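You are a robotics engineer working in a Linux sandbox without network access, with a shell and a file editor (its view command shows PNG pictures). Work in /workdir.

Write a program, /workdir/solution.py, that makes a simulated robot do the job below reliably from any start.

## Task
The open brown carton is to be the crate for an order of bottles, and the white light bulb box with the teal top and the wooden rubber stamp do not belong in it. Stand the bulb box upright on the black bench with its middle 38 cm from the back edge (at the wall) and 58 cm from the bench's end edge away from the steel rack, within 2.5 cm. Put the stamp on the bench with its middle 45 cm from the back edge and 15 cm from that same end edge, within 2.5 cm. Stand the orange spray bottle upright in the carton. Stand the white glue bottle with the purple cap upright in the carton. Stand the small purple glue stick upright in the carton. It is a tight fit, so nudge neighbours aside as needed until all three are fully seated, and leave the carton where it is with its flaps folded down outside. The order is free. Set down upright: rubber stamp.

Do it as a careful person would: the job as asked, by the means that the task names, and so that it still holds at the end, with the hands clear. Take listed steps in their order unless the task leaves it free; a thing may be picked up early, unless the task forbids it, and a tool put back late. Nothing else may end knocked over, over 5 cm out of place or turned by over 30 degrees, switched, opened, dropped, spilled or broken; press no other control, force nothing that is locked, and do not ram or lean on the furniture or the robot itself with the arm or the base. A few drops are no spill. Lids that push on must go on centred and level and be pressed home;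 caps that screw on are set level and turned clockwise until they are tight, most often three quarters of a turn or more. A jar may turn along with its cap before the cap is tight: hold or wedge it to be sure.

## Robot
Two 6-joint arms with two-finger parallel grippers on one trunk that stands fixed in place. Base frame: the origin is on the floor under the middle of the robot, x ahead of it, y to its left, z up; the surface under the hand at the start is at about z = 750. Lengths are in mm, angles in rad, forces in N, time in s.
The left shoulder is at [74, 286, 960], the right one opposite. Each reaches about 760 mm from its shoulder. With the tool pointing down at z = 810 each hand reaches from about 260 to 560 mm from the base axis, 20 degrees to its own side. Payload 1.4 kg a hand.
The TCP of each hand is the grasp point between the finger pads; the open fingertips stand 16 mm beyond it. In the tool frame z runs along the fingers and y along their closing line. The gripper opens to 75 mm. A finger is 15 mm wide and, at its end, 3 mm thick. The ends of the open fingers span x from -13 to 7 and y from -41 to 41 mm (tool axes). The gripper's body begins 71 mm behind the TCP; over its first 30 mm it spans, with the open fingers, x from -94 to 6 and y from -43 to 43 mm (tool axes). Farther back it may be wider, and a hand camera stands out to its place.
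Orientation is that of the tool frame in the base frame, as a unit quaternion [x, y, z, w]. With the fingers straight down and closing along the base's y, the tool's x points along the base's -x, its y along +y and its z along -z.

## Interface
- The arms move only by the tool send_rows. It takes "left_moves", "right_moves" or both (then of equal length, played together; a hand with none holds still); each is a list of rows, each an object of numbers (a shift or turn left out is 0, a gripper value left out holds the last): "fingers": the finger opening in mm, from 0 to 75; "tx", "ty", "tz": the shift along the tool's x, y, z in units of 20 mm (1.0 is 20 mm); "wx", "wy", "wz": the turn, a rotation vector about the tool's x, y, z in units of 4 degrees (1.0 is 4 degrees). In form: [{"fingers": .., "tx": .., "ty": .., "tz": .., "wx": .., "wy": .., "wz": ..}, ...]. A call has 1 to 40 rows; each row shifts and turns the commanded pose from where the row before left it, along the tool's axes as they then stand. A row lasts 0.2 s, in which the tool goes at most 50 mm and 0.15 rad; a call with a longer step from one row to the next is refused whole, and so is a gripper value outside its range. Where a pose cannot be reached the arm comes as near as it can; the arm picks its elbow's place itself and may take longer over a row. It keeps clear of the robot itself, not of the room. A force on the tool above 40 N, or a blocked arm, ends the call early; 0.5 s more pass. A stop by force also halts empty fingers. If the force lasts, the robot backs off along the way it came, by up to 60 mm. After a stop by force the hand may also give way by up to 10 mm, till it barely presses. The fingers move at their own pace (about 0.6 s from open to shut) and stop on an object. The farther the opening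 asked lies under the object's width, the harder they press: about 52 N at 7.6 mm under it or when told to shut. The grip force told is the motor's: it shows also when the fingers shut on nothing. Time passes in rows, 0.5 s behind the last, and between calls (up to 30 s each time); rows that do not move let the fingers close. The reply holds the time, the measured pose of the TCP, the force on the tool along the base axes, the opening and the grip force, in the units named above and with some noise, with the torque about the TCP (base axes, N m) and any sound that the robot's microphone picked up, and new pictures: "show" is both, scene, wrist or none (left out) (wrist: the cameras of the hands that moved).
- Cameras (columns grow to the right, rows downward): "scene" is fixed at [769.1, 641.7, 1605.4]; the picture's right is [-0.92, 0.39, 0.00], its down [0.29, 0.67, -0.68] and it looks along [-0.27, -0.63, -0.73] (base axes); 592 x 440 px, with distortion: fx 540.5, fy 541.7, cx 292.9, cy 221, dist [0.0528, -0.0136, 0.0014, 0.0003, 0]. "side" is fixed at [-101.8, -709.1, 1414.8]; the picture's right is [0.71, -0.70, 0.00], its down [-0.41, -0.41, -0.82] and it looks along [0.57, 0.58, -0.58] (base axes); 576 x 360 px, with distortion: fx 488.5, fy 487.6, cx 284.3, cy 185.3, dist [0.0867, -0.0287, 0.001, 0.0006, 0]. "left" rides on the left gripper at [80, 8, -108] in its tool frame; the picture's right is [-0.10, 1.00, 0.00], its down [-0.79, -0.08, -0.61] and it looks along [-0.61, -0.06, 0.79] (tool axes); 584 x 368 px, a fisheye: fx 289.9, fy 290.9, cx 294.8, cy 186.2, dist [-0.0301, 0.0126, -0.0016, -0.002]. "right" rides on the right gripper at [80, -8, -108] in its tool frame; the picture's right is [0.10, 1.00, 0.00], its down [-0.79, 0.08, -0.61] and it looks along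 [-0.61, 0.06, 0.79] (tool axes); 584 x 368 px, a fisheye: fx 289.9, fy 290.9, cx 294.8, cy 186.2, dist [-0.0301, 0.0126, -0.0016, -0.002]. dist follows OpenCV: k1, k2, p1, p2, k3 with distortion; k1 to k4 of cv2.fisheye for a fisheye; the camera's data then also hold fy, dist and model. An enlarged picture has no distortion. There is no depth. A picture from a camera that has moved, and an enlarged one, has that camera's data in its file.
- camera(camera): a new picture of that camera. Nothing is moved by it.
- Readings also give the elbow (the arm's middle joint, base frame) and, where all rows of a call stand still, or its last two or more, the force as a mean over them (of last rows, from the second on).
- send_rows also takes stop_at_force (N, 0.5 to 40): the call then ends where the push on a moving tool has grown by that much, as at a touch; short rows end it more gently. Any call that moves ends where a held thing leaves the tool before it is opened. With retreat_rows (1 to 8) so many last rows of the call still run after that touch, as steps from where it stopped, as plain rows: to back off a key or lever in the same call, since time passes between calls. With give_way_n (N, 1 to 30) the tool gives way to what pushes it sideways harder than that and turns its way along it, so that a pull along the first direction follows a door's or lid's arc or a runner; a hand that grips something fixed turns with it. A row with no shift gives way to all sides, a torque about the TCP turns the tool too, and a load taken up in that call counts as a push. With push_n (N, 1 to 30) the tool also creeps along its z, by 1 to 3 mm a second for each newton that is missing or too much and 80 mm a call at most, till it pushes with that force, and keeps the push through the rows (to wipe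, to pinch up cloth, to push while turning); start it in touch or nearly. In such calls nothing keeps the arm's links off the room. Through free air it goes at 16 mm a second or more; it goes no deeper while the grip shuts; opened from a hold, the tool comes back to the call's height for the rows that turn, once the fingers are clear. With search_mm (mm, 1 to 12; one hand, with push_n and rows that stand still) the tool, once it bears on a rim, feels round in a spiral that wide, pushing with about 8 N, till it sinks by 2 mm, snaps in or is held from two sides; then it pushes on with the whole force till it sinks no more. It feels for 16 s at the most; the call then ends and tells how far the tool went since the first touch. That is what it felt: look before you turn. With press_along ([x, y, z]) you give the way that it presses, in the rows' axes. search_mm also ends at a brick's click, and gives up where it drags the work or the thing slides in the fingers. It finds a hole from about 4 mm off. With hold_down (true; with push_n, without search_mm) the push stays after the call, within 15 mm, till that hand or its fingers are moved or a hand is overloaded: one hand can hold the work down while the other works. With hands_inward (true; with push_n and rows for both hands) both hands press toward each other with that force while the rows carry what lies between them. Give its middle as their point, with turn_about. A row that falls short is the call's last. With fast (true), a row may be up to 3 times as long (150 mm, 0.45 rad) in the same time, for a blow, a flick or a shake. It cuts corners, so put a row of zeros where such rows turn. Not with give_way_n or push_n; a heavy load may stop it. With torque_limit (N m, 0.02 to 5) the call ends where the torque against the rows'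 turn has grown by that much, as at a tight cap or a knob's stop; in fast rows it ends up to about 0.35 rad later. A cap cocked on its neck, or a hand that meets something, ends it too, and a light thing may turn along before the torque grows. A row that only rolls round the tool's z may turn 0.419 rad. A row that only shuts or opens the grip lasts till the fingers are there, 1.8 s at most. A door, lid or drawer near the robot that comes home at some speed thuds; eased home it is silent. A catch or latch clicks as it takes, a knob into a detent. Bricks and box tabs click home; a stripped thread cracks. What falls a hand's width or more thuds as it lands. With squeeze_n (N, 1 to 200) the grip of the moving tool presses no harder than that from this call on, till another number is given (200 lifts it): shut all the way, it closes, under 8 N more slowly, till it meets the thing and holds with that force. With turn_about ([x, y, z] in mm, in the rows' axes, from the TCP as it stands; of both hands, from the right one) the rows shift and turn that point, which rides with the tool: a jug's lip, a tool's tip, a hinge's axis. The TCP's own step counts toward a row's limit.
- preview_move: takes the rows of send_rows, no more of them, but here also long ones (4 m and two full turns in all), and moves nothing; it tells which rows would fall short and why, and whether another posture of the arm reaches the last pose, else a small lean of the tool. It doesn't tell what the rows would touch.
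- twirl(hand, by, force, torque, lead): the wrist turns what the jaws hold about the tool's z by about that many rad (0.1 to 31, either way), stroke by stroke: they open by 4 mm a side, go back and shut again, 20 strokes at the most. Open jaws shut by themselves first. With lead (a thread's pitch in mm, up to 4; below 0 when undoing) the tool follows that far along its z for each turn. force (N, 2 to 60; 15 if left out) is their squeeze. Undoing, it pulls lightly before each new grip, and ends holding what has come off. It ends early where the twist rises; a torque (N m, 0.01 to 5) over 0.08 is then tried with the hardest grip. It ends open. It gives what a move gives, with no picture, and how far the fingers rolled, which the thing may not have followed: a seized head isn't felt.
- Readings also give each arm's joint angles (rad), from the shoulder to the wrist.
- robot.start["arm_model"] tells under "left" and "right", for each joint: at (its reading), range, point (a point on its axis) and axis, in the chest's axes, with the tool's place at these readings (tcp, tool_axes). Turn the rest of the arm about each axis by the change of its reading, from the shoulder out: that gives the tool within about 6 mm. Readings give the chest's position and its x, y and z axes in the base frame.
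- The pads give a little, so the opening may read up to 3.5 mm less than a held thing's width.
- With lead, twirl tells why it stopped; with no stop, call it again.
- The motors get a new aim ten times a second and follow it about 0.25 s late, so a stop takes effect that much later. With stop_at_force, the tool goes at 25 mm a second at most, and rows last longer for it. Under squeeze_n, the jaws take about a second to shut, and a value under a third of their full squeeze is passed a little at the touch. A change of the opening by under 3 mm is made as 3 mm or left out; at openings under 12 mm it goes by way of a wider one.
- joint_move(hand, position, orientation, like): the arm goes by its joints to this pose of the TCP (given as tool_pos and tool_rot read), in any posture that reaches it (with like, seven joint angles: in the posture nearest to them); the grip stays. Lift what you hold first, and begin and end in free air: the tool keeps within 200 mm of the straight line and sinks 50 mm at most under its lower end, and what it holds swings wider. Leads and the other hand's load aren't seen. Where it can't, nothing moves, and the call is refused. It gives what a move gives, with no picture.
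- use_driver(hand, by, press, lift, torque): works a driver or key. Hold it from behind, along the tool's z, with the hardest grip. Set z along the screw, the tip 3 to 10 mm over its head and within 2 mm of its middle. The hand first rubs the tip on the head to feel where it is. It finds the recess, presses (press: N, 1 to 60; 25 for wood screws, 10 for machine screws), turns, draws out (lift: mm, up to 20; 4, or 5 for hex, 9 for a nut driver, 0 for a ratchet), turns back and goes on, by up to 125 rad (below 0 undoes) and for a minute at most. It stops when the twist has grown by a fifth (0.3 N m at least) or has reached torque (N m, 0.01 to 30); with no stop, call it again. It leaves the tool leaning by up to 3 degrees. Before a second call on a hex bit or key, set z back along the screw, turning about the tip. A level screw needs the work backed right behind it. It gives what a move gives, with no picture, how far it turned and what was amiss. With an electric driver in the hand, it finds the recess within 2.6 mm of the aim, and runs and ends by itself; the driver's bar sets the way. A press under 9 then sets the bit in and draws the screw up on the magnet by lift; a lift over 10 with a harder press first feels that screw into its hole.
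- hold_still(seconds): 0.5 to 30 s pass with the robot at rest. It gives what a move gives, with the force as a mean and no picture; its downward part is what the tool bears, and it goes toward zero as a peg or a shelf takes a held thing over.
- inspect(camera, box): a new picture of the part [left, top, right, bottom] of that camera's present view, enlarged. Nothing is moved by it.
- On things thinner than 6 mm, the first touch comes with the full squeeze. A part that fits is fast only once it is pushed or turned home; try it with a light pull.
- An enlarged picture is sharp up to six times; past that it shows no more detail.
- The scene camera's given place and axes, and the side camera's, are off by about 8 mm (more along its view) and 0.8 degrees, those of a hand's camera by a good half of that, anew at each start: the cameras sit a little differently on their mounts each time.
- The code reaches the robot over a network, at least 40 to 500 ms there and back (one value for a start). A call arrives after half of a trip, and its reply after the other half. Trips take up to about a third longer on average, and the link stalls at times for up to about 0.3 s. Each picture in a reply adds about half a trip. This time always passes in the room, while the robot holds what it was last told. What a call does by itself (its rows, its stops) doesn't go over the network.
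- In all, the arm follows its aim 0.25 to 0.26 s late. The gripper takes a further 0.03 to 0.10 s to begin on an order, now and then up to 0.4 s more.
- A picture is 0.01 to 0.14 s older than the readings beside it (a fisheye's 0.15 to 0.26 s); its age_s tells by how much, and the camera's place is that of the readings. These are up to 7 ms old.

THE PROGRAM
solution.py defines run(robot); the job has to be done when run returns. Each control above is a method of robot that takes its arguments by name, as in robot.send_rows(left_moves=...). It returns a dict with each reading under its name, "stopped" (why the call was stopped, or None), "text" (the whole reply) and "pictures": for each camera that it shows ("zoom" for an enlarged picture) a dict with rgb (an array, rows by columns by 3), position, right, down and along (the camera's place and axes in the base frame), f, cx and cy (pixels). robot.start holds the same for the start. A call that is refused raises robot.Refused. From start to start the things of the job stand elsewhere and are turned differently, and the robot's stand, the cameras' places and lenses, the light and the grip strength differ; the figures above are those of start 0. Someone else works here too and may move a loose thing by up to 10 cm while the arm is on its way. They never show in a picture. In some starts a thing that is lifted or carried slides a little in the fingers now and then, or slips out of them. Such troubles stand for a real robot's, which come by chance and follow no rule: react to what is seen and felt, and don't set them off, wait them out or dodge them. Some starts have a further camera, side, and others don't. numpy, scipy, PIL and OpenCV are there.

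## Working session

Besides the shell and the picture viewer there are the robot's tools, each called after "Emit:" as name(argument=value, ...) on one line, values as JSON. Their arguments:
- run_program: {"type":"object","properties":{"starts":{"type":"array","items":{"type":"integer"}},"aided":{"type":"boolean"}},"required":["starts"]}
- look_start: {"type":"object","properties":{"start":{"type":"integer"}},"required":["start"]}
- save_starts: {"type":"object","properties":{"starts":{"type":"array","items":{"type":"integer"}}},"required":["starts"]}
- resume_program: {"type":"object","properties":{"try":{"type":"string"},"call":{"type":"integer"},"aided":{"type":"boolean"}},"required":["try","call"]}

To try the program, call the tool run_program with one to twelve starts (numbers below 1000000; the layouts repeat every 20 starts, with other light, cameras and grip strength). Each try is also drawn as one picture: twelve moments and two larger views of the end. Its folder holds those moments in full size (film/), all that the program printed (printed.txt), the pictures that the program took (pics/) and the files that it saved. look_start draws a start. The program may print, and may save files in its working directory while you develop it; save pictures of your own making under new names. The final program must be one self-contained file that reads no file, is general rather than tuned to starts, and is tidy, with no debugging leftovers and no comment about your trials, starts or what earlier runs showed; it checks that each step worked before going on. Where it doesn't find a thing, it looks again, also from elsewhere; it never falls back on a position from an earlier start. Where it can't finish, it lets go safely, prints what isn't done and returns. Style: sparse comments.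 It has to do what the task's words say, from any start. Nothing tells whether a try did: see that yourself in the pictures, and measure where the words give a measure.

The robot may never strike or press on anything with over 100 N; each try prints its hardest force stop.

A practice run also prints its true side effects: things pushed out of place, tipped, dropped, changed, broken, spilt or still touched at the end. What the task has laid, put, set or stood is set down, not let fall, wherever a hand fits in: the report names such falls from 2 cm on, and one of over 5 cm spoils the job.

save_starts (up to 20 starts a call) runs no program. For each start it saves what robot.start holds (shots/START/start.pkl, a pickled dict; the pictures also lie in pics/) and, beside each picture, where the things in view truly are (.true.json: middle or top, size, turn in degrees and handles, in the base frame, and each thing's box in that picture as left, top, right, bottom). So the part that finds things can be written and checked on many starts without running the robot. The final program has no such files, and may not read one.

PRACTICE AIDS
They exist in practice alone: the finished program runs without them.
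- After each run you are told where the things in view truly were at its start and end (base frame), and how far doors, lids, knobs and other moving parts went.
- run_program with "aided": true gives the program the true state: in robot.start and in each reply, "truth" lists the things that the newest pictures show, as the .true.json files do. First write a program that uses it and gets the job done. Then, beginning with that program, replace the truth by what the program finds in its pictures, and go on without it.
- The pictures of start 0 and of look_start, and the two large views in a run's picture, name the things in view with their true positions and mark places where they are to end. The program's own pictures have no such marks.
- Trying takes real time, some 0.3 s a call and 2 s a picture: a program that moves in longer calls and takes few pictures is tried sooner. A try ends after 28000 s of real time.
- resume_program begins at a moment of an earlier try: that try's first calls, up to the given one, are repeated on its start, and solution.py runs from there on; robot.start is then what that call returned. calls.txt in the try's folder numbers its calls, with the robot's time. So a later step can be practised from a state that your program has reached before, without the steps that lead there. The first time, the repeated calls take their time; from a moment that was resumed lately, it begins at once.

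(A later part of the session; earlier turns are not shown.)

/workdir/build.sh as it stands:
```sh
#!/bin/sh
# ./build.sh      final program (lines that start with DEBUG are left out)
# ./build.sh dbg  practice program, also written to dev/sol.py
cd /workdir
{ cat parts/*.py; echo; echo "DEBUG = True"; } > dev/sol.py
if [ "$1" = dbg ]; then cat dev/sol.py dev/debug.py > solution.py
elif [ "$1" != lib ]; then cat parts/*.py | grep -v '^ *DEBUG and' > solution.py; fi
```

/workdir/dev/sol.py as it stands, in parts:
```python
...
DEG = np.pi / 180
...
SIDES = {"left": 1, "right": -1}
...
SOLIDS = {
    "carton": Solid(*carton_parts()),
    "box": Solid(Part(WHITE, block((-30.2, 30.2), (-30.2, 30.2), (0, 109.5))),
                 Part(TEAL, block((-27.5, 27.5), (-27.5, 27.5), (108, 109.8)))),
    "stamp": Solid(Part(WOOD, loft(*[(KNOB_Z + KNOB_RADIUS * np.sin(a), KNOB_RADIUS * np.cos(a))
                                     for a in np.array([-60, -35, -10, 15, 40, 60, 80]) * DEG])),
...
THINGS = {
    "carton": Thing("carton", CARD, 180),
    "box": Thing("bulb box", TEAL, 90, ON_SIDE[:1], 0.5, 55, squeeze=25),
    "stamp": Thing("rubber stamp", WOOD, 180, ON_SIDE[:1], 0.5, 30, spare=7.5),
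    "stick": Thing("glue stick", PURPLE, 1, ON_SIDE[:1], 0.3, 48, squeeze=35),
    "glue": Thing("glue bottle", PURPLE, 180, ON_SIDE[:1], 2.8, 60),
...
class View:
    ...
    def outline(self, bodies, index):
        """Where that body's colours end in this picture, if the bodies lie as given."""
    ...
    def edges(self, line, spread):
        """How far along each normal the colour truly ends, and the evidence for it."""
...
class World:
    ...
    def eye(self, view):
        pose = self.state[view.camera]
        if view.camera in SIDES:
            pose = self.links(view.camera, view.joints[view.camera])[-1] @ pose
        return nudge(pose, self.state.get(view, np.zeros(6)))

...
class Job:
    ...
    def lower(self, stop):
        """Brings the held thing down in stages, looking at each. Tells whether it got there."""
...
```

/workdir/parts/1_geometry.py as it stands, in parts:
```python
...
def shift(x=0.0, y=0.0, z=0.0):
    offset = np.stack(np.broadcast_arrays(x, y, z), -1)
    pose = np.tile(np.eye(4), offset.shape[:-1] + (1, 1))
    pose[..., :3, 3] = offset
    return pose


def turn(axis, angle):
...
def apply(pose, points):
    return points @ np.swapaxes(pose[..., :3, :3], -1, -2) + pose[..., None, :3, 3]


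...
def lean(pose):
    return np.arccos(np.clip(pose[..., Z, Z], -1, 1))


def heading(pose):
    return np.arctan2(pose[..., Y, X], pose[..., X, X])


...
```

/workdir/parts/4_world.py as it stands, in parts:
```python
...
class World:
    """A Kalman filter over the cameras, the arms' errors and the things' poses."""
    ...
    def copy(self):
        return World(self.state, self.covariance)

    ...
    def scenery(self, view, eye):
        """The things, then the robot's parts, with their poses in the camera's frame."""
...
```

```bash
cd /workdir && cat parts/7_job.py dev/util.py dev/tile.py
```

```text
# ---------------------------------------------------------------- the job

ABOVE_ALL = BENCH_Z + 245
REGRIP_COST = 3.0


@dataclass
class Hold:
    name: str
    hand: str
    grip: np.ndarray
    width: float


class Job:
    def __init__(self, robot):
        self.robot, self.world = robot, World()
        self.world.mount_cameras(robot.start)
        self.arms = {hand: Arm(robot, hand) for hand in SIDES}
        self.fixed = [camera for camera in robot.start["pictures"] if camera not in SIDES]
        self.wide_views, self.gains, self.posts = {}, {}, {}
        self.bench, self.clutter, self.hold = None, [], None
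        self.missing, self.moves = set(THINGS), dict.fromkeys(THINGS, 0)

    # ---- seeing

    def view(self, camera, focus=None):
        """A new picture; of a fixed camera, enlarged around the focus if that is given."""
        picture = None
        if focus is not None and camera in self.fixed:
            wide = self.wide_views[camera]
            pixels = wide.project(apply(inverse(self.world.state[camera]), focus))
            middle, half = (pixels.min(0) + pixels.max(0)) / 2, np.maximum(np.ptp(pixels, axis=0) / 2 + 15, 60)
            box = np.clip([middle - half, middle + half], 0, wide.size).astype(int)
            if (box[1] - box[0]).min() > 50:
                picture = self.robot.inspect(camera=camera, box=box.ravel().tolist())["pictures"]["zoom"]
        whole = picture is None
        if whole:
            picture = self.robot.camera(camera=camera)["pictures"][camera]
            self.gains[camera] = grey_gains(picture["rgb"])
        view = View(camera, picture, self.gains[camera], {hand: arm.joints for hand, arm in self.arms.items()},
                    {hand: arm.opening for hand, arm in self.arms.items()})
        if camera in SIDES:
            view.unsteadiness *= 1 + 0.5 * self.arms[camera].weight
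        elif whole:
            self.wide_views[camera] = view
        return view

    def look(self, hands=SIDES, at=()):
        """Checks all things against new pictures, and looks for those that aren't where they were."""
        world, hold = self.world, self.hold
        if hold:
            world.add(hold.name, self.tool(hold.hand) @ inverse(hold.grip), spread_of(4, 4, 3, 3))
        focus = np.vstack([apply(world.state[name], SOLIDS[name].corners) for name in at]) if at else None
        views = [self.view(camera, focus) for camera in (*self.fixed, *hands)]
        seen, lost = world.observe(views)
        self.missing -= seen
        if lost and at:
            views += [self.view(camera) for camera in self.fixed]
        for name in lost:
            self.seek(name, views)
        if hold:
            hold.grip = inverse(world.state[hold.name]) @ self.tool(hold.hand)
        return views

    def seek(self, name, views):
        if self.world.find(name, views, fallen=name in self.world.state):
            self.missing.discard(name)
        else:
            self.missing.add(name)

    def look_from_above(self, hand, point):
        """Looks at a point from as steep an angle as the hand can reach."""
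        joints = self.planner(hand).viewpoints(point)
        if not len(joints):
            return []
        sights = (self.world.links(hand, joints)[-1] @ self.world.state[hand])[:, :3, 3] - point
        costs = 0.1 * norm(joints - self.posts[hand]) - unit(sights)[:, Z]
        self.travel(hand, joints[costs.argmin()])
        views = self.look([hand])
        self.travel(hand, self.posts[hand])
        return views

    def search(self, name):
        """Looks for a missing thing from one place after another."""
        carton = self.world.state["carton"][:3, 3]
        points = [self.world.state[name][:3, 3]] if name in self.world.state else []
        points += [carton + [x, y, 0] for x, y in ((0, 0), (0, -250), (0, 250), (200, -200), (200, 200))]
        for point in points:
            for hand in sorted(SIDES, key=lambda hand: norm(point - arm_base(hand))):
                views = self.look_from_above(hand, point + [0, 0, 50])
                if name in self.missing and views:
                    self.seek(name, views)
                if name not in self.missing:
                    return

    # ---- moving

    def tool(self, hand):
        return self.world.links(hand, self.arms[hand].joints)[-1]

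    def planner(self, hand, name=None):
        other = self.arms["left" if hand == "right" else "right"]
        fixtures = self.world.arm_bodies(other.hand, other.joints, OPEN) + [(solid, np.eye(4)) for solid in TRUNK]
        if self.bench is not None:
            fixtures += [(RACK, self.bench), (WALL, self.bench), *self.clutter]
        return Planner(self.world, hand, fixtures, name)

    def cautious_planner(self, hand):
        planner = self.planner(hand)
        if self.bench is None or self.missing:
            planner.bodies.append(slab_to(ABOVE_ALL - 20))
        return planner

    def travel(self, hand, goal):
        arm, hold = self.arms[hand], self.hold
        if hold:
            route = self.planner(hand, hold.name).route(arm.joints, goal, hold.width, hold.grip)
        else:
            route = self.cautious_planner(hand).route(arm.joints, goal, arm.opening)
            if route is None:
                route = self.planner(hand).route(arm.joints, goal, arm.opening)
        if route is None:
            raise Trouble("there is no clear way for the arm")
        for joints in route[1:]:
            arm.follow(joints, 26 if hold else 40)

    def glide(self, hand, tools, within=None):
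        """Takes the tool slowly through these poses."""
        arm = self.arms[hand]
        arm.follow(self.world.joints(hand, tools), 14)
        if within:
            arm.settle(within)
            DEBUG and print("   glide miss", arm.miss().round(1), "bias", (arm.bias / DEG).round(2))
            if norm(arm.miss()) > 10:
                raise Trouble("the hand was held up")

    def back_out(self, hand):
        """Takes the empty hand out from among the things and to its post."""
        arm, planner = self.arms[hand], self.planner(hand)
        if planner.arm_gap(arm.joints[None], arm.opening)[0] < TRANSIT_GAP - 4:
            way, cost = planner.bare_way(self.tool(hand), arm.opening)
            if np.isfinite(cost):
                self.glide(hand, nudge(self.tool(hand), way))
        if norm(arm.joints - self.posts[hand]) > 0.1:
            self.travel(hand, self.posts[hand])

    # ---- getting to know the bench

    def raise_arms(self):
        for hand, arm in self.arms.items():
            tool = self.tool(hand)
            axis = np.cross(unit((tool[:3, 3] - arm_base(hand)) * [1, 1, 0]), [0, 0, 1])
            steps = [[0, 0, rise, *axis * tilt] for rise, tilt in ((12, 0.05), (35, 0.2), (75, 0.4), (120, 0.62))]
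            arm.follow(self.world.joints(hand, nudge(tool, steps)), 25)
        for hand, side in SIDES.items():
            self.posts[hand] = joints_for(hand, shift(250, 430 * side, 1160) @ pointing(-0.75 * side, 0.75))
            self.travel(hand, self.posts[hand])

    def find_things(self, views):
        for name in ("carton", "spray", "glue", "stick", "box", "stamp"):
            if name in self.missing and (name == "carton" or "carton" not in self.missing):
                self.seek(name, views)

    def calibrate(self, hand):
        """Looks at the carton and along the bench from postures that differ widely."""
        carton, views, postures = self.world.state["carton"][:3, 3], [], [self.posts[hand]]
        for offset in ([0, 0, 90], [0, 0, 90], [0, 0, 90], [60, 170 * SIDES[hand], 0], [160, 90 * SIDES[hand], 0]):
            joints = self.cautious_planner(hand).viewpoints(carton + offset)
            if len(joints):
                postures.append(joints[norm(joints[:, None] - postures).min(1).argmax()])
                self.travel(hand, postures[-1])
                views.append(self.view(hand))
                self.world.observe(views[-1:])
        self.travel(hand, self.posts[hand])
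        return views

    def prepare(self):
        self.raise_arms()
        views = []
        for _ in range(3):
            self.find_things([self.view(camera) for camera in self.fixed])
            if "carton" in self.missing:
                self.find_things([self.view(hand) for hand in SIDES])
            if "carton" not in self.missing:
                views += [view for hand in SIDES for view in self.calibrate(hand)]
                self.bench = self.world.find_bench(views)
            if self.bench is not None:
                break
        else:
            raise Trouble("the carton or the bench's edges were not found")
        self.find_things(self.look() + views)
        self.clutter = [(solid, np.eye(4)) for solid in self.world.find_clutter(self.wide_views["scene"], self.bench)]

    # ---- choosing the next move

    def packed(self, name):
        return self.world.in_carton(middle_of(name, self.world.state[name]))

    def done(self, name):
        if name in self.missing or not self.world.stands(name):
            return False
        if name in GOALS:
            return norm((self.world.state[name] - self.bench @ GOALS[name])[:2, 3]) < 12
        return self.packed(name)

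    def undone(self):
        return [name for name in (*GOALS, *BOTTLES) if not self.done(name)]

    def targets(self, name):
        world = self.world
        waiting = [other for other in BOTTLES if other != name and other in world.state and not self.packed(other)]
        if name in BOTTLES:
            return packing_targets(world, name, waiting)
        poses = (self.bench @ GOALS[name])[None] @ turn(Z, ANY_WAY * DEG)
        costs = tightness(gap_to(Planner(world, "left", [], name).things, SOLIDS[name], poses, 6) - 10)
        after = world.copy()
        after.state[name] = poses[0]
        for other in waiting:
            if norm(world.state[other][:2, 3] - poses[0, :2, 3]) < 250:
                now, then = [min(Planner(w, hand, [], other).grip_costs().min() for hand in SIDES) for w in (world, after)]
                costs += 10 * (then > now + 0.5)
        return poses, costs

    def plan(self, name):
        """The best move for a thing: to where it belongs, or else to a place to grip it anew."""
        planners, targets = [self.planner(hand, name) for hand in SIDES], self.targets(name)
        plans = [plan for planner in planners for plan in planner.transfers(*targets)]
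        if min([plan.cost for plan in plans], default=np.inf) > REGRIP_COST + 2:
            spots, costs = parking_targets(self.world, name, self.bench, self.clutter)
            onward = np.min([planner.onward_costs(spots, targets[0], np.minimum(targets[1], 5))
                             for planner in planners], 0)
            costs += np.minimum(onward, 8) + REGRIP_COST * (1 + self.moves[name])
            plans += [replace(plan, parks=True) for planner in planners for plan in planner.transfers(spots, costs)]
        return min([plan for plan in plans if plan.cost < 3 * HOPELESS], key=lambda plan: plan.cost, default=None)

    def next_plan(self):
        undone = [name for name in self.undone() if name not in self.missing]
        in_the_way = [name for name in undone if self.packed(name)]
        bottles = [name for name in undone if name in BOTTLES]
        plans = []
        for name in in_the_way or [name for name in undone if name in GOALS] + bottles[:1]:
            plan = self.plan(name)
            if plan and (in_the_way or not plan.parks):
                return plan
            plans += [plan] if plan else []
        return min(plans, key=lambda plan: self.moves[plan.name], default=None)

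    # ---- moving one thing

    def take(self, plan):
        world, name, hand, way = self.world, plan.name, plan.hand, plan.take.bare
        arm, thing = self.arms[hand], THINGS[name]
        arm.set_fingers(opening_for(plan.width, thing.spare))
        self.travel(hand, world.joints(hand, nudge(plan.take.pose @ plan.grip, way[-1])))
        distances = (length_of(way), 38, 0, 0)
        for start, end in zip(distances, distances[1:]):
            world.loosen(name, spread_of(3, 0, 0, 3))
            self.look([hand], at=[name, "carton"] if self.packed(name) else [name])
            change = between(plan.take.pose, world.state[name])
            if name in self.missing or norm(change[:3]) > 9 or norm(change[3:]) > 0.2:
                raise Trouble(f"the {thing.label} has moved")
            tools = nudge(world.state[name] @ plan.grip, along(way, start, end))
            if norm(tools[-1, :3, 3] - self.tool(hand)[:3, 3]) > 4:
                self.glide(hand, tools, within=3)
        arm.set_fingers(0, 0, 0, 0, 0, 0, squeeze_n=thing.squeeze)
        DEBUG and print("   shut", arm.opening)
        if not -6 < arm.opening - plan.width < 5:
            arm.set_fingers(opening_for(plan.width, thing.spare))
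            raise Trouble(f"the {thing.label} was not gripped")
        grip = inverse(world.state[name]) @ self.tool(hand)
        off_centre = (inverse(plan.grip) @ grip)[Y, 3]
        self.hold = Hold(name, hand, grip @ shift(y=-off_centre), plan.width)
        self.moves[name] += 1
        arm.balance = apply(inverse(self.hold.grip), np.array([[0, 0, thing.balance_z]]))[0]
        pose = self.tool(hand) @ inverse(self.hold.grip)
        arm.aim = arm.joints
        arm.bear(thing.weight)
        self.glide(hand, nudge(pose, along(plan.take.laden, 0, length_of(plan.take.laden))) @ self.hold.grip)
        self.check_hold()

    def check_hold(self):
        hold = self.hold
        if self.arms[hold.hand].opening < hold.width - 12:
            raise Trouble(f"the {THINGS[hold.name].label} slipped out")
        near = norm(self.tool(hold.hand)[:2, 3] - self.world.state["carton"][:2, 3]) < 150
        self.look(SIDES if near else [hold.hand], at=[hold.name, "carton"] if near else [hold.name])

    def choose_stop(self, planned, parks):
        """Where to leave the thing, now that it is known how it hangs in the hand."""
        hold = self.hold
        planner = self.planner(hold.hand, hold.name)
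        stops = [replace(planner.stop(planned.pose, hold.grip, hold.width, LEAVE_SPARE))] if parks and planned else []
        if not parks:
            stops = list(planner.leaves(hold.grip, hold.width, *self.targets(hold.name)))
        if min([stop.cost for stop in stops], default=np.inf) > HOPELESS:
            stops += planner.leaves(hold.grip, hold.width,
                                    *parking_targets(self.world, hold.name, self.bench, self.clutter))
        stop = min(stops, key=lambda stop: stop.cost, default=None)
        if stop is None or not np.isfinite(stop.cost):
            raise Trouble(f"there is no place to leave the {THINGS[hold.name].label}")
        return stop

    def lower(self, stop):
        """Brings the held thing down in stages, looking at each. Tells whether it got there."""
        world, hold = self.world, self.hold
        arm, top = self.arms[hold.hand], length_of(stop.laden)
        inside = world.in_carton(stop.pose[:3, 3])
        in_carton = inverse(world.state["carton"]) @ stop.pose
        self.travel(hold.hand, world.joints(hold.hand, nudge(stop.pose, stop.laden[-1]) @ hold.grip))
        planned, heights = hold.grip, (top, top - 12, 80, 16, -2) if inside else (top, 16, -2)
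        for start, end in zip(heights, heights[1:]):
            self.check_hold()
            change = between(planned, hold.grip)
            pose = world.state["carton"] @ in_carton if inside else stop.pose
            if norm(change[:3]) > 12 or norm(change[3:]) > 0.12 or norm((pose - stop.pose)[:3, 3]) > 10:
                return False
            self.glide(hold.hand, nudge(pose, along(stop.laden, start, end)) @ hold.grip, within=3 if end > 0 else None)
        weight = arm.weight
        arm.bear(0.0)
        for _ in range(3):
            self.check_hold()
            now = world.state[hold.name]
            DEBUG and print("   down", (now[:3, 3] - pose[:3, 3]).round(1), round(lean(now) / DEG, 1))
            if now[Z, 3] - pose[Z, 3] < 3.5:
                return True
            arm.follow(world.joints(hold.hand, shift(z=-6) @ world.links(hold.hand, arm.aim)[-1]), 10, learn=0)
        arm.bear(weight)
        return False

    def leave(self, planned=None, parks=True):
        world, hold = self.world, self.hold
        for _ in range(3):
            stop = self.choose_stop(planned, parks)
            if self.lower(stop):
                break
            self.lift_clear()
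        else:
            raise Trouble(f"the {THINGS[hold.name].label} did not go down")
        arm = self.arms[hold.hand]
        self.hold, arm.balance = None, np.zeros(3)
        arm.set_fingers(arm.opening + 4, arm.opening + 9, opening_for(hold.width, LEAVE_SPARE))
        world.stand(hold.name)
        self.back_out(hold.hand)

    def lift_clear(self):
        hold = self.hold
        pose = self.tool(hold.hand) @ inverse(hold.grip)
        floor = self.world.floor_at(pose[:3, 3])
        way, _ = self.planner(hold.hand, hold.name).laden_way(shift(z=floor - pose[Z, 3]) @ pose, hold.grip, hold.width)
        if pose[Z, 3] - floor < length_of(way) - 5:
            steps = along(way, pose[Z, 3] - floor, length_of(way))
            self.glide(hold.hand, nudge(pose, steps - steps[0]) @ hold.grip)
        self.check_hold()

    def recover(self):
        """After trouble: sets down what is held and takes the hands clear."""
        hold = self.hold
        if hold and self.arms[hold.hand].opening > hold.width - 12:
            self.lift_clear()
            self.leave()
        elif hold:
            self.hold, self.arms[hold.hand].weight, self.arms[hold.hand].balance = None, 0.0, np.zeros(3)
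            self.missing.add(hold.name)
        for hand in SIDES:
            self.back_out(hand)

    def survey(self):
        views = self.look()
        self.find_things(views)
        for name in sorted(self.missing):
            self.search(name)

    def work(self):
        self.prepare()
        for _ in range(20):
            try:
                self.recover()
                self.survey()
                plan = self.next_plan()
                if plan is None:
                    return
                DEBUG and print("PLAN", plan.name, plan.hand, "parks" * plan.parks, round(plan.take.cost, 1), round(plan.leave.cost, 1), "tilt", round(180 - lean(plan.grip) / DEG), plan.grip[:3, 3].round(), plan.leave.pose[:3, 3].round())
                self.take(plan)
                self.leave(plan.leave, plan.parks)
            except Trouble as trouble:
                print(f"Trying again: {trouble}.")


def run(robot):
    job = Job(robot)
    try:
        job.work()
    except (Trouble, robot.Refused) as trouble:
        print(f"Stopped: {trouble}.")
    left = job.undone() if job.bench is not None else [*GOALS, *BOTTLES]
    print("Not in place: " + ", ".join(THINGS[name].label for name in left) if left else "All done.")
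import sys,pickle,json,time,glob
sys.path.insert(0,'/workdir/dev')
import sol
from sol import *
np.set_printoptions(precision=2,suppress=True,linewidth=170)
NAMES={'order carton':'carton','light bulb box':'box','rubber stamp':'stamp','glue stick':'stick','glue bottle':'glue','small spray bottle':'spray'}
def true_poses(T):
    out={}
    for t in T:
        n=NAMES.get(t['name'])
        if not n: continue
        yaw=t['yaw']*DEG+(np.pi/2 if n=='carton' else 0)
        P=shift(t['centre'][0],t['centre'][1],t['foot_top_z'][0])@turn(Z,yaw)
        if n=='spray': P=P@shift(8.3)
        out[n]=P
    return out
def shot(k):
    d=pickle.load(open(f'/workdir/shots/{k}/start.pkl','rb')); T={}
    for f in glob.glob(f'/workdir/shots/{k}/pics/*.true.json'):
        for t in json.load(open(f))['things']: T[t['name']]=t
    return d,true_poses(T.values())
def mkview(cam,r,pic=None,gains=None):
    pic=pic or r['pictures'][cam]
    return View(cam,pic,grey_gains(pic['rgb']) if gains is None else gains,{h:read_joints(r,h) for h in SIDES},{h:r[h+'_grip_width'] for h in SIDES})
def err(n,P,T):
    d=between(T,P); per=THINGS[n].period
    return np.r_[d[:3],0 if per==1 else ((heading(P)-heading(T))/DEG+per/2)%per-per/2]
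def draw(w,v,scale=1):
    im=cv2.resize(np.clip(v.image,0,255).astype(np.uint8),None,fx=scale,fy=scale,interpolation=cv2.INTER_CUBIC)
    eye=v.pose if v.pose is not None else w.eye(v)
    B=w.scenery(v,eye)
    for i,n in enumerate(w.things):
        l=v.outline(B,i)
        if not len(l): continue
        noise=np.hypot(.5,.5*v.focal[0]/l.depth)
        o,e=v.edges(l,2*noise)
        for p,a,b,s in zip(l.pixels,o,e,noise):
            c=(0,255,0) if b>.5 and abs(a)<2.5*s else (255,0,0) if b<=.5 else (255,255,0)
            cv2.circle(im,tuple(int(round(x)) for x in ((p+.5)*scale-.5)*16),16,c,-1,cv2.LINE_AA,4)
    return im
def sheet(ims,path,cols=3):
    H=max(i.shape[0] for i in ims);W=max(i.shape[1] for i in ims)
    ims=[np.pad(i,((0,H-i.shape[0]),(0,W-i.shape[1]),(0,0))) for i in ims]
    ims+=[ims[0]*0]*(-len(ims)%cols)
    cv2.imwrite(path,np.vstack([np.hstack(ims[i:i+cols]) for i in range(0,len(ims),cols)])[...,::-1])
import cv2,numpy as np,sys
# tile.py out cols scale files...
out=sys.argv[1]; cols=int(sys.argv[2]); sc=float(sys.argv[3])
ims=[cv2.imread(f) for f in sys.argv[4:]]
ims=[cv2.resize(i,None,fx=sc,fy=sc,interpolation=cv2.INTER_AREA if sc<1 else cv2.INTER_CUBIC) for i in ims]
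H=max(i.shape[0] for i in ims); W=max(i.shape[1] for i in ims)
P=[]
for i,f in zip(ims,sys.argv[4:]):
    p=np.zeros((H,W,3),np.uint8); p[:i.shape[0],:i.shape[1]]=i
    cv2.putText(p,f.split('/')[-1][:-4],(3,14),0,0.45,(0,255,255),1); P.append(p)
while len(P)%cols: P.append(np.zeros_like(P[0]))
cv2.imwrite(out,np.vstack([np.hstack(P[i:i+cols]) for i in range(0,len(P),cols)]))
```

View /workdir/start0/pics/000_scene.png

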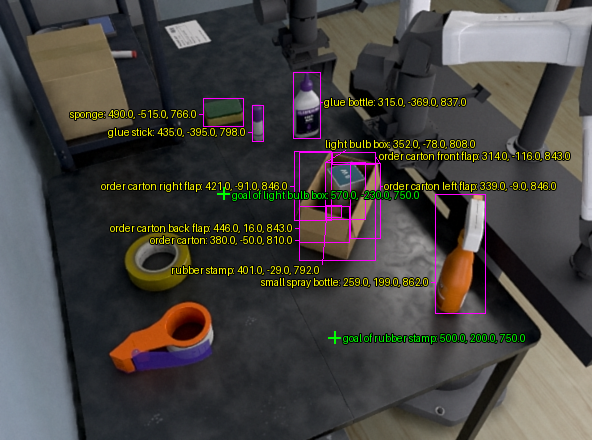

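```bash
cd /workdir && cat > dev/debug.py <<'EOF'

# ======== practice harness (measures only; the program never reads the truth) ========
import pickle, time, traceback, os
np.set_printoptions(precision=2, suppress=True, linewidth=170)
_NAMES = {'order carton': 'carton', 'light bulb box': 'box', 'rubber stamp': 'stamp', 'glue stick': 'stick',
          'glue bottle': 'glue', 'small spray bottle': 'spray'}
_S = dict(truth={}, n=0, t=0.0, calls=0, pics=0, log=[], raw={})
_SAVE = True


def _true_poses(T):
    out = {}
    for t in T:
        n = _NAMES.get(t['name'])
        if not n:
            continue
        _S['raw'][n] = t
        P = shift(t['centre'][0], t['centre'][1], t['foot_top_z'][0]) @ turn(Z, t['yaw'] * DEG + (np.pi / 2 if n == 'carton' else 0))
        out[n] = P @ shift(8.3) if n == 'spray' else P
    return out


class _Proxy:
    def __init__(self, robot):
        self._r, self.start, self.Refused = robot, robot.start, robot.Refused
        _S['truth'].update(_true_poses(robot.start.get('truth', [])))

    def __getattr__(self, key):
        f = getattr(self._r, key)

        def call(**kw):
            r = f(**kw)
            _S['calls'] += 1
            _S['pics'] += len(r.get('pictures') or {})
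            _S['t'] = r.get('t', _S['t'])
            _S['truth'].update(_true_poses(r.get('truth') or []))
            if 'sound' in r['text'].lower() or 'heard' in r['text'].lower():
                print('   SOUND', [l for l in r['text'].splitlines() if 'sound' in l.lower() or 'heard' in l.lower()])
            return r
        return call


def _draw(w, v):
    im = np.clip(v.image, 0, 255).astype(np.uint8).copy()
    B = w.scenery(v, v.pose if v.pose is not None else w.eye(v))
    for i, n in enumerate(w.things):
        l = v.outline(B, i)
        if not len(l):
            continue
        noise = np.hypot(.5, .5 * v.focal[0] / l.depth)
        o, e = v.edges(l, 2 * noise)
        for p, a, b, s in zip(l.pixels, o, e, noise):
            c = (0, 255, 0) if b > .5 and abs(a) < 2.5 * s else (255, 0, 0) if b <= .5 else (255, 255, 0)
            cv2.circle(im, tuple(int(round(x)) for x in p * 16), 14, c, -1, cv2.LINE_AA, 4)
    return im


def _errors(job, names):
    T, W = _S['truth'], job.world.things
    if 'carton' not in T or 'carton' not in W:
        return ''
    off = (W['carton'] - T['carton'])[:3, 3] * [1, 1, 0]
    out = [f"carton@{T['carton'][:2, 3].round(1)} {heading(T['carton']) / DEG:.1f} off {off[:2].round(1)}"]
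    for n in names:
        if n in T and n in W and n != 'carton':
            c = apply(W[n], np.array([[-8.3 * (n == 'spray'), 0, SOLIDS[n].centre[2]]]))[0]
            d = c - _S['raw'][n]['centre'] - off
            per = THINGS[n].period
            yaw = 0 if per == 1 else ((heading(W[n]) - heading(T[n])) / DEG + per / 2) % per - per / 2
            out.append(f"{n} {d.round(1)} y{yaw:.0f} l{lean(W[n]) / DEG:.1f}/{_S['raw'][n].get('tilt', '')}")
    return ' | '.join(out)


_look = Job.look


def _look_dbg(self, hands=SIDES, at=()):
    before = self.world.copy()
    views = _look(self, hands, at)
    _S['n'] += 1
    print(f"   #{_S['n']} call {_S['calls']} t={_S['t']:.0f}", _errors(self, at or list(self.world.things)))
    if _SAVE:
        ims = [_draw(self.world, v) for v in views[:4]]
        ims = [cv2.resize(i, None, fx=330 / i.shape[0], fy=330 / i.shape[0], interpolation=cv2.INTER_AREA) for i in ims]
        cv2.imwrite(f"look{_S['n']:03d}.jpg", np.hstack(ims)[..., ::-1], [cv2.IMWRITE_JPEG_QUALITY, 90])
        _S['log'].append(dict(n=_S['n'], state=before.state, cov=before.covariance, after=self.world.state, truth=dict(_S['raw']),
                              hold=self.hold and dict(vars(self.hold)), bench=self.bench, at=at,
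                              views=[_pack(v) for v in views]))
    return views


def _pack(v):
    d = dict(vars(v))
    d['image'] = cv2.imencode('.png', np.clip(v.image, 0, 255).astype(np.uint8))[1]
    return d


_find_bench = World.find_bench


def _find_bench_dbg(self, views):
    b = _find_bench(self, views)
    _S['log'].append(dict(n=0, state=self.state, cov=self.covariance, truth=dict(_S['raw']), views=[_pack(v) for v in views]))
    return b


World.find_bench = _find_bench_dbg
Job.look = _look_dbg
_run = run


def run(robot):
    t0 = time.process_time()
    try:
        _run(_Proxy(robot))
    except Exception:
        traceback.print_exc(file=__import__('sys').stdout)
    if _SAVE:
        pickle.dump(_S['log'], open('log.pkl', 'wb'))
    print(f"calls {_S['calls']} pics {_S['pics']} t {_S['t']:.0f} cpu {time.process_time() - t0:.0f}")
EOF
./build.sh dbg && python -c "import ast;ast.parse(open('solution.py').read())" && python - <<'EOF'
import json,glob
print(json.dumps(json.load(open('/workdir/shots/0/pics/'+sorted(x.split('/')[-1] for x in glob.glob('/workdir/shots/0/pics/*.true.json'))[2]))['things'][:3]))
EOF
df -h /workdir | tail -1
```

```text
[{"name": "light bulb box", "centre": [352.0, -78.0, 808.0], "size": [60.0, 60.0, 109.0], "yaw": -90.0, "tilt": 0, "foot_top_z": [753.0, 863.0], "box": [325, 162, 365, 219]}, {"name": "black bench top", "top": [660.0, -60.0, 750.0], "size": [740.0, 480.0], "yaw": -90.0}, {"name": "rubber stamp", "centre": [401.0, -29.0, 792.0], "size": [62.0, 32.0, 78.0], "yaw": -90.0, "tilt": 0, "foot_top_z": [753.0, 831.0], "handles": [[401.0, -29.0, 814.0]], "box": [326, 205, 341, 217]}]
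/dev/vda        252G  1.7G   80G   3% /
```

Emit:
run_program(starts=[0], aided=true)

```text
start 0: the program ran to its end; ended at 306 s after 158 calls; force stops 0; side effects: glue stick is still touched; picture: runs/007_start0/film.png
truly, at the start (base frame, mm): light bulb box middle [352.0, -78.0, 808.0], turned -90.0 degrees; black bench top top [660.0, -60.0, 750.0], turned -90.0 degrees; rubber stamp middle [401.0, -29.0, 792.0], turned -90.0 degrees; small spray bottle middle [259.0, 199.0, 862.0], turned 52.0 degrees; glue bottle middle [315.0, -369.0, 837.0], turned 179.0 degrees; glue stick middle [435.0, -395.0, 798.0], turned -2.0 degrees; small spray bottle trigger middle [240.0, 175.0, 930.0], turned to -0.0 degrees (shut 0.0, open 20.0); order carton left flap middle [339.0, -9.0, 846.0], turned to 255.0 degrees (shut 0.0, open 125.0); order carton front flap middle [314.0, -116.0, 843.0], turned to 255.0 degrees (shut 0.0, open 125.0); order carton back flap middle [446.0, 16.0, 843.0], turned to 255.0 degrees (shut 0.0, open 125.0); order carton middle [380.0, -50.0, 810.0], turned -45.0 degrees; order carton right flap middle [421.0, -91.0, 846.0], turned to 255.0 degrees (shut 0.0, open 125.0); sponge middle [490.0, -515.0, 766.0]
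truly, at the end (base frame, mm): light bulb box middle [557.0, -232.0, 805.0], turned -90.0 degrees; black bench top top [660.0, -60.0, 750.0], turned -90.0 degrees; rubber stamp middle [493.0, 198.0, 789.0], turned -47.0 degrees; small spray bottle middle [259.0, 199.0, 862.0], turned 52.0 degrees; order carton top [380.0, -50.0, 754.0], turned -45.0 degrees; glue bottle middle [315.0, -369.0, 837.0], turned 179.0 degrees; glue stick middle [398.0, -71.0, 945.0], turned 59.0 degrees; order carton right flap middle [421.0, -91.0, 846.0], turned to 255.0 degrees (shut 0.0, open 125.0); order carton left flap middle [339.0, -9.0, 846.0], turned to 255.0 degrees (shut 0.0, open 125.0); order carton front flap middle [314.0, -116.0, 843.0], turned to 255.0 degrees (shut 0.0, open 125.0); order carton back flap middle [446.0, 16.0, 843.0], turned to 255.0 degrees (shut 0.0, open 125.0); order carton middle [380.0, -50.0, 810.0], turned -45.0 degrees; small spray bottle trigger middle [240.0, 175.0, 930.0], turned to -0.0 degrees (shut 0.0, open 20.0); new tape roll middle [764.0, -86.0, 767.0], turned -82.0 degrees; tape dispenser hub spring middle [752.0, 64.0, 770.0], slid to 1.1 (shut 0.0, open 3.0); spent tape roll middle [752.0, 99.0, 769.0], turned -23.0 degrees
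truly, parts that move: small spray bottle trigger turns from 0 (shut) to 20 (open) degrees: -0 at the start, -0 to -0 on the way, -0 at the end; order carton left flap turns from 0 (shut) to 125 (open) degrees: 255 at the start, 255 to 255 on the way, 255 at the end; order carton front flap turns from 0 (shut) to 125 (open) degrees: 255 at the start, 255 to 255 on the way, 255 at the end; order carton back flap turns from 0 (shut) to 125 (open) degrees: 255 at the start, 255 to 255 on the way, 255 at the end; order carton right flap turns from 0 (shut) to 125 (open) degrees: 255 at the start, 255 to 255 on the way, 255 at the end; tape dispenser hub spring slides from 0 (shut) to 3 (open) mm: 1.1 at the start, 1.1 to 1.1 on the way, 1.1 at the end; tape dispenser guard turns from 10 (shut) to 80 (open) degrees: 0 at the start, 0 to 0 on the way, 0 at the end
t  0.4 2.4 tilt 0 [ 0.  0. 76.] [351. -38. 753.]
   look ['scene', 'side', 'right'] {'carton': 0.88, 'box': 0.83, 'stick': 0.97, 'glue': 0.83}
   #19 call 137 t=279 carton@[380. -50.] 45.0 off [-6.   0.7] | stick [-1.5 -0.5 -0. ] y0 l0.2/0
   glide miss [2.2 0.  0.9] bias [ 0.04 -0.17 -0.19  0.32  0.26 -0.08]
   look ['scene', 'side', 'right'] {'carton': 0.98, 'box': 0.81, 'stick': 0.94, 'glue': 0.83}
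   #20 call 142 t=284 carton@[380. -50.] 45.0 off [-6.   0.7] | stick [-1.6 -0.6  0. ] y0 l0.2/0
   glide miss [ 1.   0.2 -0.6] bias [ 0.01 -0.04 -0.34  0.35  0.14  0.  ]
   look ['scene', 'side', 'right'] {'carton': 0.98, 'box': 0.92, 'stick': 0.93, 'glue': 0.83}
   #21 call 146 t=287 carton@[380. -50.] 45.0 off [-6.   0.7] | stick [-1.5 -0.6  0. ] y0 l0.2/0
   shut 23.6
   look ['scene', 'side', 'right'] {'carton': 1.0, 'box': 0.91, 'stick': 0.95, 'glue': 0.83}
   #22 call 152 t=295 carton@[380. -50.] 45.0 off [-6.1  0.8] | stick [-1.8 -0.6  0.3] y0 l0.1/0
Traceback (most recent call last):
  File "solution.py", line 1809, in run
    _run(_Proxy(robot))
    ~~~~^^^^^^^^^^^^^^^
  File "solution.py", line 1688, in run
    job.work()
    ~~~~~~~~^^
  File "solution.py", line 1680, in work
    self.leave(plan.leave, plan.parks)
    ~~~~~~~~~~^^^^^^^^^^^^^^^^^^^^^^^^
  File "solution.py", line 1630, in leave
    if self.lower(stop):
       ~~~~~~~~~~^^^^^^
  File "solution.py", line 1608, in lower
    self.check_hold()
    ~~~~~~~~~~~~~~~^^
  File "solution.py", line 1582, in check_hold
    self.look(SIDES if near else [hold.hand], at=[hold.name, "carton"] if near else [hold.name])
    ~~~~~~~~~^^^^^^^^^^^^^^^^^^^^^^^^^^^^^^^^^^^^^^^^^^^^^^^^^^^^^^^^^^^^^^^^^^^^^^^^^^^^^^^^^^^
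  File "solution.py", line 1773, in _look_dbg
    views = _look(self, hands, at)
  File "solution.py", line 1350, in look
    views = [self.view(camera, focus) for camera in (*self.fixed, *hands)]
             ~~~~~~~~~^^^^^^^^^^^^^^^
  File "solution.py", line 1334, in view
    picture = self.robot.camera(camera=camera)["pictures"][camera]
              ~~~~~~~~~~~~~~~~~^^^^^^^^^^^^^^^
  File "solution.py", line 1730, in call
    _S['truth'].update(_true_poses(r.get('truth') or []))
                       ~~~~~~~~~~~^^^^^^^^^^^^^^^^^^^^^^
  File "solution.py", line 1712, in _true_poses
    P = shift(t['centre'][0], t['centre'][1], t['foot_top_z'][0]) @ turn(Z, t['yaw'] * DEG + (np.pi / 2 if n == 'carton' else 0))
              ~^^^^^^^^^^
KeyError: 'centre'
calls 158 pics 90 t 305 cpu 28
```

```bash
cd /workdir && sed -i "s/        if not n:\$/        if not n or 'centre' not in t:/" dev/debug.py && grep -n "centre' not in" dev/debug.py; cut -c1-230 runs/007_start0/printed.txt | head -120; ls runs/007_start0 | head -50
```

```text
15:        if not n or 'centre' not in t:
   guess carton [373. -48. 750.] 45 0 share 0.88 score 0.56
   guess carton [393.  -6. 750.] 158 0 share 0.46 score 0.22
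   guess carton [419.   2. 750.] 68 0 share 0.59 score 0.35
   guess carton [407. -41. 750.] 90 0 share 0.2 score 0.09
   guess carton [379. -19. 750.] 0 0 share 0.31 score 0.16
   guess spray [259. 209. 750.] -135 0 share 0.71 score 0.45
   guess spray [261. 211. 750.] 45 0 share 0.79 score 0.54
   guess spray [243. 212. 750.] 0 0 share 0.77 score 0.53
   guess spray [231. 197. 750.] 180 0 share 0.28 score 0.13
   guess spray [269. 198. 750.] 90 0 share 0.79 score 0.53
   guess glue [ 310. -365.  750.] 23 0 share 0.89 score 0.56
   guess glue [ 310. -365.  750.] 158 0 share 0.9 score 0.56
   guess glue [ 310. -365.  750.] 112 0 share 0.69 score 0.42
   guess glue [ 310. -365.  750.] 68 0 share 0.51 score 0.29
   guess glue [ 456. -299.  750.] 68 0 share 0.11 score 0.02
   guess stick [ 428. -395.  750.] 0 0 share 0.97 score 0.78
   guess box [349. -74. 753.] 0 0 share 0.87 score 0.41
   guess box [346. -71. 753.] 68 0 share 0.78 score 0.35
   guess box [254. -49. 750.] 45 0 share 0.11 score 0.03
   guess box [254. -49. 750.] 0 0 share 0.14 score 0.03
   guess stamp [400. -28. 753.] 45 0 share 0 score 0.0
   guess stamp [375. -79. 753.] 45 0 share 0 score 0.0
   guess stamp [231. 196. 750.] 45 0 share 0 score 0.0
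   guess stamp [232. 196. 750.] 112 0 share 0 score 0.0
   guess stamp [232. 197. 750.] 158 0 share 0 score 0.0
   look ['left'] {'carton': 0.9, 'box': 0.98, 'spray': 0.78}
   look ['left'] {'carton': 0.92, 'box': 0.98, 'stick': 0.96, 'glue': 0.84, 'spray': 1.0}
   look ['left'] {'carton': 0.94, 'box': 0.99, 'stick': 1.0, 'glue': 0.87}
   look ['left'] {'carton': 0.95, 'box': 0.94, 'stick': 0.97, 'glue': 0.85, 'spray': 0.91}
   look ['left'] {'carton': 0.99, 'box': 0.53, 'stick': 1.0, 'glue': 0.8, 'spray': 0.84}
   look ['right'] {'carton': 0.9, 'box': 0.96, 'stick': 0.97, 'glue': 0.86}
   look ['right'] {'carton': 0.71, 'box': 0.92, 'spray': 0.65}
   look ['right'] {'carton': 0.94, 'box': 0.83, 'spray': 0.75}
   look ['right'] {'carton': 0.77, 'box': 0.93, 'glue': 0.97, 'spray': 0.28}
   look ['right'] {'carton': 0.62, 'box': 0.79, 'stick': 0.98, 'glue': 0.89, 'spray': 0.75}
   bench 563.0 399.0 -0.75 scores 25.8 22.6
   look ['scene', 'side', 'left', 'right'] {'carton': 0.79, 'box': 0.81, 'stick': 0.96, 'glue': 0.88, 'spray': 0.76}
   #1 call 35 t=120 carton@[380. -50.] 45.0 off [-6.7  0.2] | box [-0.3  0.4  1.4] y-0 l0.3/0 | stick [-1.8 -0.3 -0.1] y0 l0.2/0 | glue [-1.3  0.3  0.2] y-1 l0.3/0 | spray [ 2.2  1.3 -0.5] y0 l0.4/0
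   guess stamp [399. -24. 753.] 45 0 share 0.87 score 0.41
   guess stamp [ 226. -105.  750.] 23 0 share 0.01 score -0.0
   guess stamp [ 226. -105.  750.] 112 0 share 0.01 score -0.0
   guess stamp [ 226. -105.  750.] 68 0 share 0.01 score -0.0
   guess stamp [216. 260. 750.] 45 0 share 0.07 score 0.0
   look ['scene', 'side', 'left', 'right'] {'carton': 0.79, 'box': 0.83, 'stick': 0.96, 'glue': 0.86, 'spray': 0.77}
   #2 call 41 t=130 carton@[380. -50.] 45.0 off [-6.5  0.7] | box [-0.2  0.4  1.5] y-0 l0.4/0 | stamp [ 1.4  0.7 -0.9] y-44 l0.3/0 | stick [-1.7 -0.2 -0.1] y0 l0.2/0 | glue [-1.2  0.3  0.2] y-1 l0.3/0 | spray [ 2.2  1.2 -0.5] y0 l
PLAN box right  4.0 0.7 tilt 15 [  0.   0. 103.] [ 555. -233.  750.]
   look ['scene', 'side', 'right'] {'carton': 0.93, 'box': 0.84, 'stamp': 0.83, 'stick': 1.0, 'glue': 0.7, 'spray': 0.19}
   guess spray [259. 207. 750.] 52 0 share 0.63 score 0.29
   guess spray [259. 207. 750.] 52 0 share 0.63 score 0.29
   guess spray [260. 212. 750.] -135 0 share 0.58 score 0.27
   guess spray [224. 248. 750.] -158 0 share 0.06 score -0.0
   guess spray [237. 258. 750.] -112 0 share 0.05 score -0.0
   guess spray [263. 214. 750.] 45 0 share 0.63 score 0.29
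   guess spray [207. 266. 776.] -22 90 share 0.04 score 0.0
   #3 call 48 t=142 carton@[380. -50.] 45.0 off [-6.   1.4] | box [-0.5  0.3  1.5] y-0 l0.4/0
   glide miss [ 0.   1.6 -0.7] bias [ 0.09  0.01 -0.37  0.48  0.12  0.16]
   look ['scene', 'side', 'right'] {'carton': 0.92, 'box': 0.81, 'stamp': 0.79, 'stick': 1.0}
   #4 call 52 t=149 carton@[380. -50.] 45.0 off [-6.   1.4] | box [-0.5 -0.5  1.4] y-2 l0.4/0
   glide miss [ 0.2 -0.  -0.3] bias [ 0.14 -0.04 -0.24  0.28  0.21 -0.01]
   look ['scene', 'side', 'right'] {'carton': 0.91, 'box': 0.75, 'stick': 1.0}
   #5 call 56 t=152 carton@[380. -50.] 45.0 off [-6.   1.4] | box [-0.3 -0.   1.4] y-1 l0.5/0
   shut 58.1
   look ['scene', 'side', 'left', 'right'] {'carton': 0.93, 'box': 0.91, 'stamp': 0.7, 'stick': 0.98, 'glue': 0.8, 'spray': 0.82}
   #6 call 63 t=164 carton@[380. -50.] 45.0 off [-6.3  1.4] | box [0.4 0.5 0.3] y-1 l0.3/1
   look ['scene', 'side', 'right'] {'carton': 0.93, 'box': 0.81, 'stick': 0.97, 'glue': 1.0}
   #7 call 68 t=174 carton@[380. -50.] 45.0 off [-5.7  1.4] | box [-0.8 -1.4 -0.6] y-1 l0.7/0
   glide miss [-0.4 -1.9 -0.2] bias [-0.02 -0.22  0.02  0.22  0.24  0.14]
   look ['scene', 'side', 'right'] {'carton': 1.0, 'box': 0.78, 'stick': 0.97, 'glue': 1.0}
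   #8 call 73 t=179 carton@[380. -50.] 45.0 off [-5.9  1.6] | box [-0.6 -1.7 -1. ] y-1 l0.1/0
   look ['scene', 'side', 'right'] {'carton': 0.98, 'box': 0.76, 'stick': 0.97, 'glue': 1.0}
   #9 call 78 t=183 carton@[380. -50.] 45.0 off [-5.9  1.4] | box [-0.5 -1.4 -1.8] y-1 l0.6/0
   down [-4.4  0.2 -1.7] 0.6
   look ['scene', 'side', 'left', 'right'] {'carton': 0.85, 'box': 0.79, 'stamp': 0.9, 'stick': 0.95, 'glue': 0.85, 'spray': 0.76}
   #10 call 88 t=203 carton@[380. -50.] 45.0 off [-6.  1.] | box [-0.1 -1.3  0.2] y-0 l0.0/0 | stamp [ 1.   0.1 -1.2] y-45 l0.3/0 | stick [-1.6 -0.5 -0.1] y0 l0.3/0 | glue [-1.3 -0.   0.2] y-1 l0.3/0 | spray [2.  1.3 0. ] y0 l0.2/
PLAN stamp left  2.3 0.9 tilt 25 [ 0.  0. 61.] [490. 198. 750.]
   look ['scene', 'side', 'left'] {'carton': 0.92, 'box': 0.96, 'stamp': 0.85, 'stick': 0.99, 'glue': 0.86}
   #11 call 93 t=216 carton@[380. -50.] 45.0 off [-5.9  1. ] | stamp [ 0.5 -0.1 -1.2] y-44 l0.3/0
   glide miss [-0.5 -2.6  0. ] bias [ 0.04  0.28 -0.12  0.14 -0.16  0.06]
   look ['scene', 'side', 'left'] {'carton': 0.89, 'box': 0.84, 'stamp': 0.75, 'stick': 0.96, 'glue': 0.92}
   #12 call 98 t=221 carton@[380. -50.] 45.0 off [-5.9  0.9] | stamp [ 0.4 -0.4 -1.2] y-44 l0.3/0
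   glide miss [ 1.9 -0.1  0. ] bias [-0.03  0.35 -0.21  0.06 -0.2  -0.08]
   look ['scene', 'side', 'left'] {'carton': 0.87, 'box': 1.0, 'glue': 0.96}
   #13 call 102 t=224 carton@[380. -50.] 45.0 off [-5.8  0.8] | stamp [ 0.4 -0.4 -1.2] y-44 l0.3/0
   shut 29.9
   look ['scene', 'side', 'left', 'right'] {'carton': 0.9, 'box': 0.88, 'stamp': 0.73, 'stick': 0.94, 'glue': 0.87, 'spray': 0.54}
   #14 call 109 t=235 carton@[380. -50.] 45.0 off [-5.8  0.9] | stamp [ 1.5 -0.3 -2.8] y-44 l0.3/0
   look ['scene', 'side', 'left'] {'carton': 0.95, 'box': 0.75, 'stamp': 0.65}
   #15 call 114 t=243 carton@[380. -50.] 45.0 off [-6.   0.8] | stamp [ 2.2  0.3 -3.8] y-44 l0.2/1
   glide miss [ 0.6 -0.9 -0.7] bias [ 0.2   0.32 -0.47  0.17  0.07 -0.07]
   look ['scene', 'side', 'left'] {'carton': 0.96, 'box': 0.81, 'stamp': 0.62}
   #16 call 118 t=247 carton@[380. -50.] 45.0 off [-6.1  0.8] | stamp [ 2.5  0.6 -4.2] y-44 l0.0/1
   look ['scene', 'side', 'left'] {'carton': 0.95, 'box': 0.67, 'stamp': 0.62}
   #17 call 123 t=250 carton@[380. -50.] 45.0 off [-6.2  0.7] | stamp [ 2.7  0.4 -4.9] y-44 l0.5/1
   down [-0.4  0.6 -3.6] 0.5
   look ['scene', 'side', 'left', 'right'] {'carton': 0.85, 'box': 0.81, 'stamp': 0.74, 'stick': 0.97, 'glue': 0.87, 'spray': 0.77}
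   #18 call 132 t=269 carton@[380. -50.] 45.0 off [-6.   0.7] | box [-0.1 -1.1  0.1] y-0 l0.2/0 | stamp [ 2.  -0.3 -0.7] y-44 l0.0/0 | stick [-1.5 -0.4 -0. ] y0 l0.3/0 | glue [-1.2 -0.   0.3] y-1 l0.3/0 | spray [1.9 1.3 0. ] y0 l0
PLAN stick right  0.4 2.4 tilt 0 [ 0.  0. 76.] [351. -38. 753.]
   look ['scene', 'side', 'right'] {'carton': 0.88, 'box': 0.83, 'stick': 0.97, 'glue': 0.83}
   #19 call 137 t=279 carton@[380. -50.] 45.0 off [-6.   0.7] | stick [-1.5 -0.5 -0. ] y0 l0.2/0
   glide miss [2.2 0.  0.9] bias [ 0.04 -0.17 -0.19  0.32  0.26 -0.08]
   look ['scene', 'side', 'right'] {'carton': 0.98, 'box': 0.81, 'stick': 0.94, 'glue': 0.83}
   #20 call 142 t=284 carton@[380. -50.] 45.0 off [-6.   0.7] | stick [-1.6 -0.6  0. ] y0 l0.2/0
   glide miss [ 1.   0.2 -0.6] bias [ 0.01 -0.04 -0.34  0.35  0.14  0.  ]
   look ['scene', 'side', 'right'] {'carton': 0.98, 'box': 0.92, 'stick': 0.93, 'glue': 0.83}
   #21 call 146 t=287 carton@[380. -50.] 45.0 off [-6.   0.7] | stick [-1.5 -0.6  0. ] y0 l0.2/0
   shut 23.6
   look ['scene', 'side', 'right'] {'carton': 1.0, 'box': 0.91, 'stick': 0.95, 'glue': 0.83}
   #22 call 152 t=295 carton@[380. -50.] 45.0 off [-6.1  0.8] | stick [-1.8 -0.6  0.3] y0 l0.1/0
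Traceback (most recent call last):
  File "solution.py", line 1809, in run
    _run(_Proxy(robot))
    ~~~~^^^^^^^^^^^^^^^
  File "solution.py", line 1688, in run
    job.work()
    ~~~~~~~~^^
  File "solution.py", line 1680, in work
    self.leave(plan.leave, plan.parks)
    ~~~~~~~~~~^^^^^^^^^^^^^^^^^^^^^^^^
  File "solution.py", line 1630, in leave
    if self.lower(stop):
calls.txt
film
film.png
log.pkl
look001.jpg
look002.jpg
look003.jpg
look004.jpg
look005.jpg
look006.jpg
look007.jpg
look008.jpg
look009.jpg
look010.jpg
look011.jpg
look012.jpg
look013.jpg
look014.jpg
look015.jpg
look016.jpg
look017.jpg
look018.jpg
look019.jpg
look020.jpg
look021.jpg
look022.jpg
pics
printed.txt
solution.py
```

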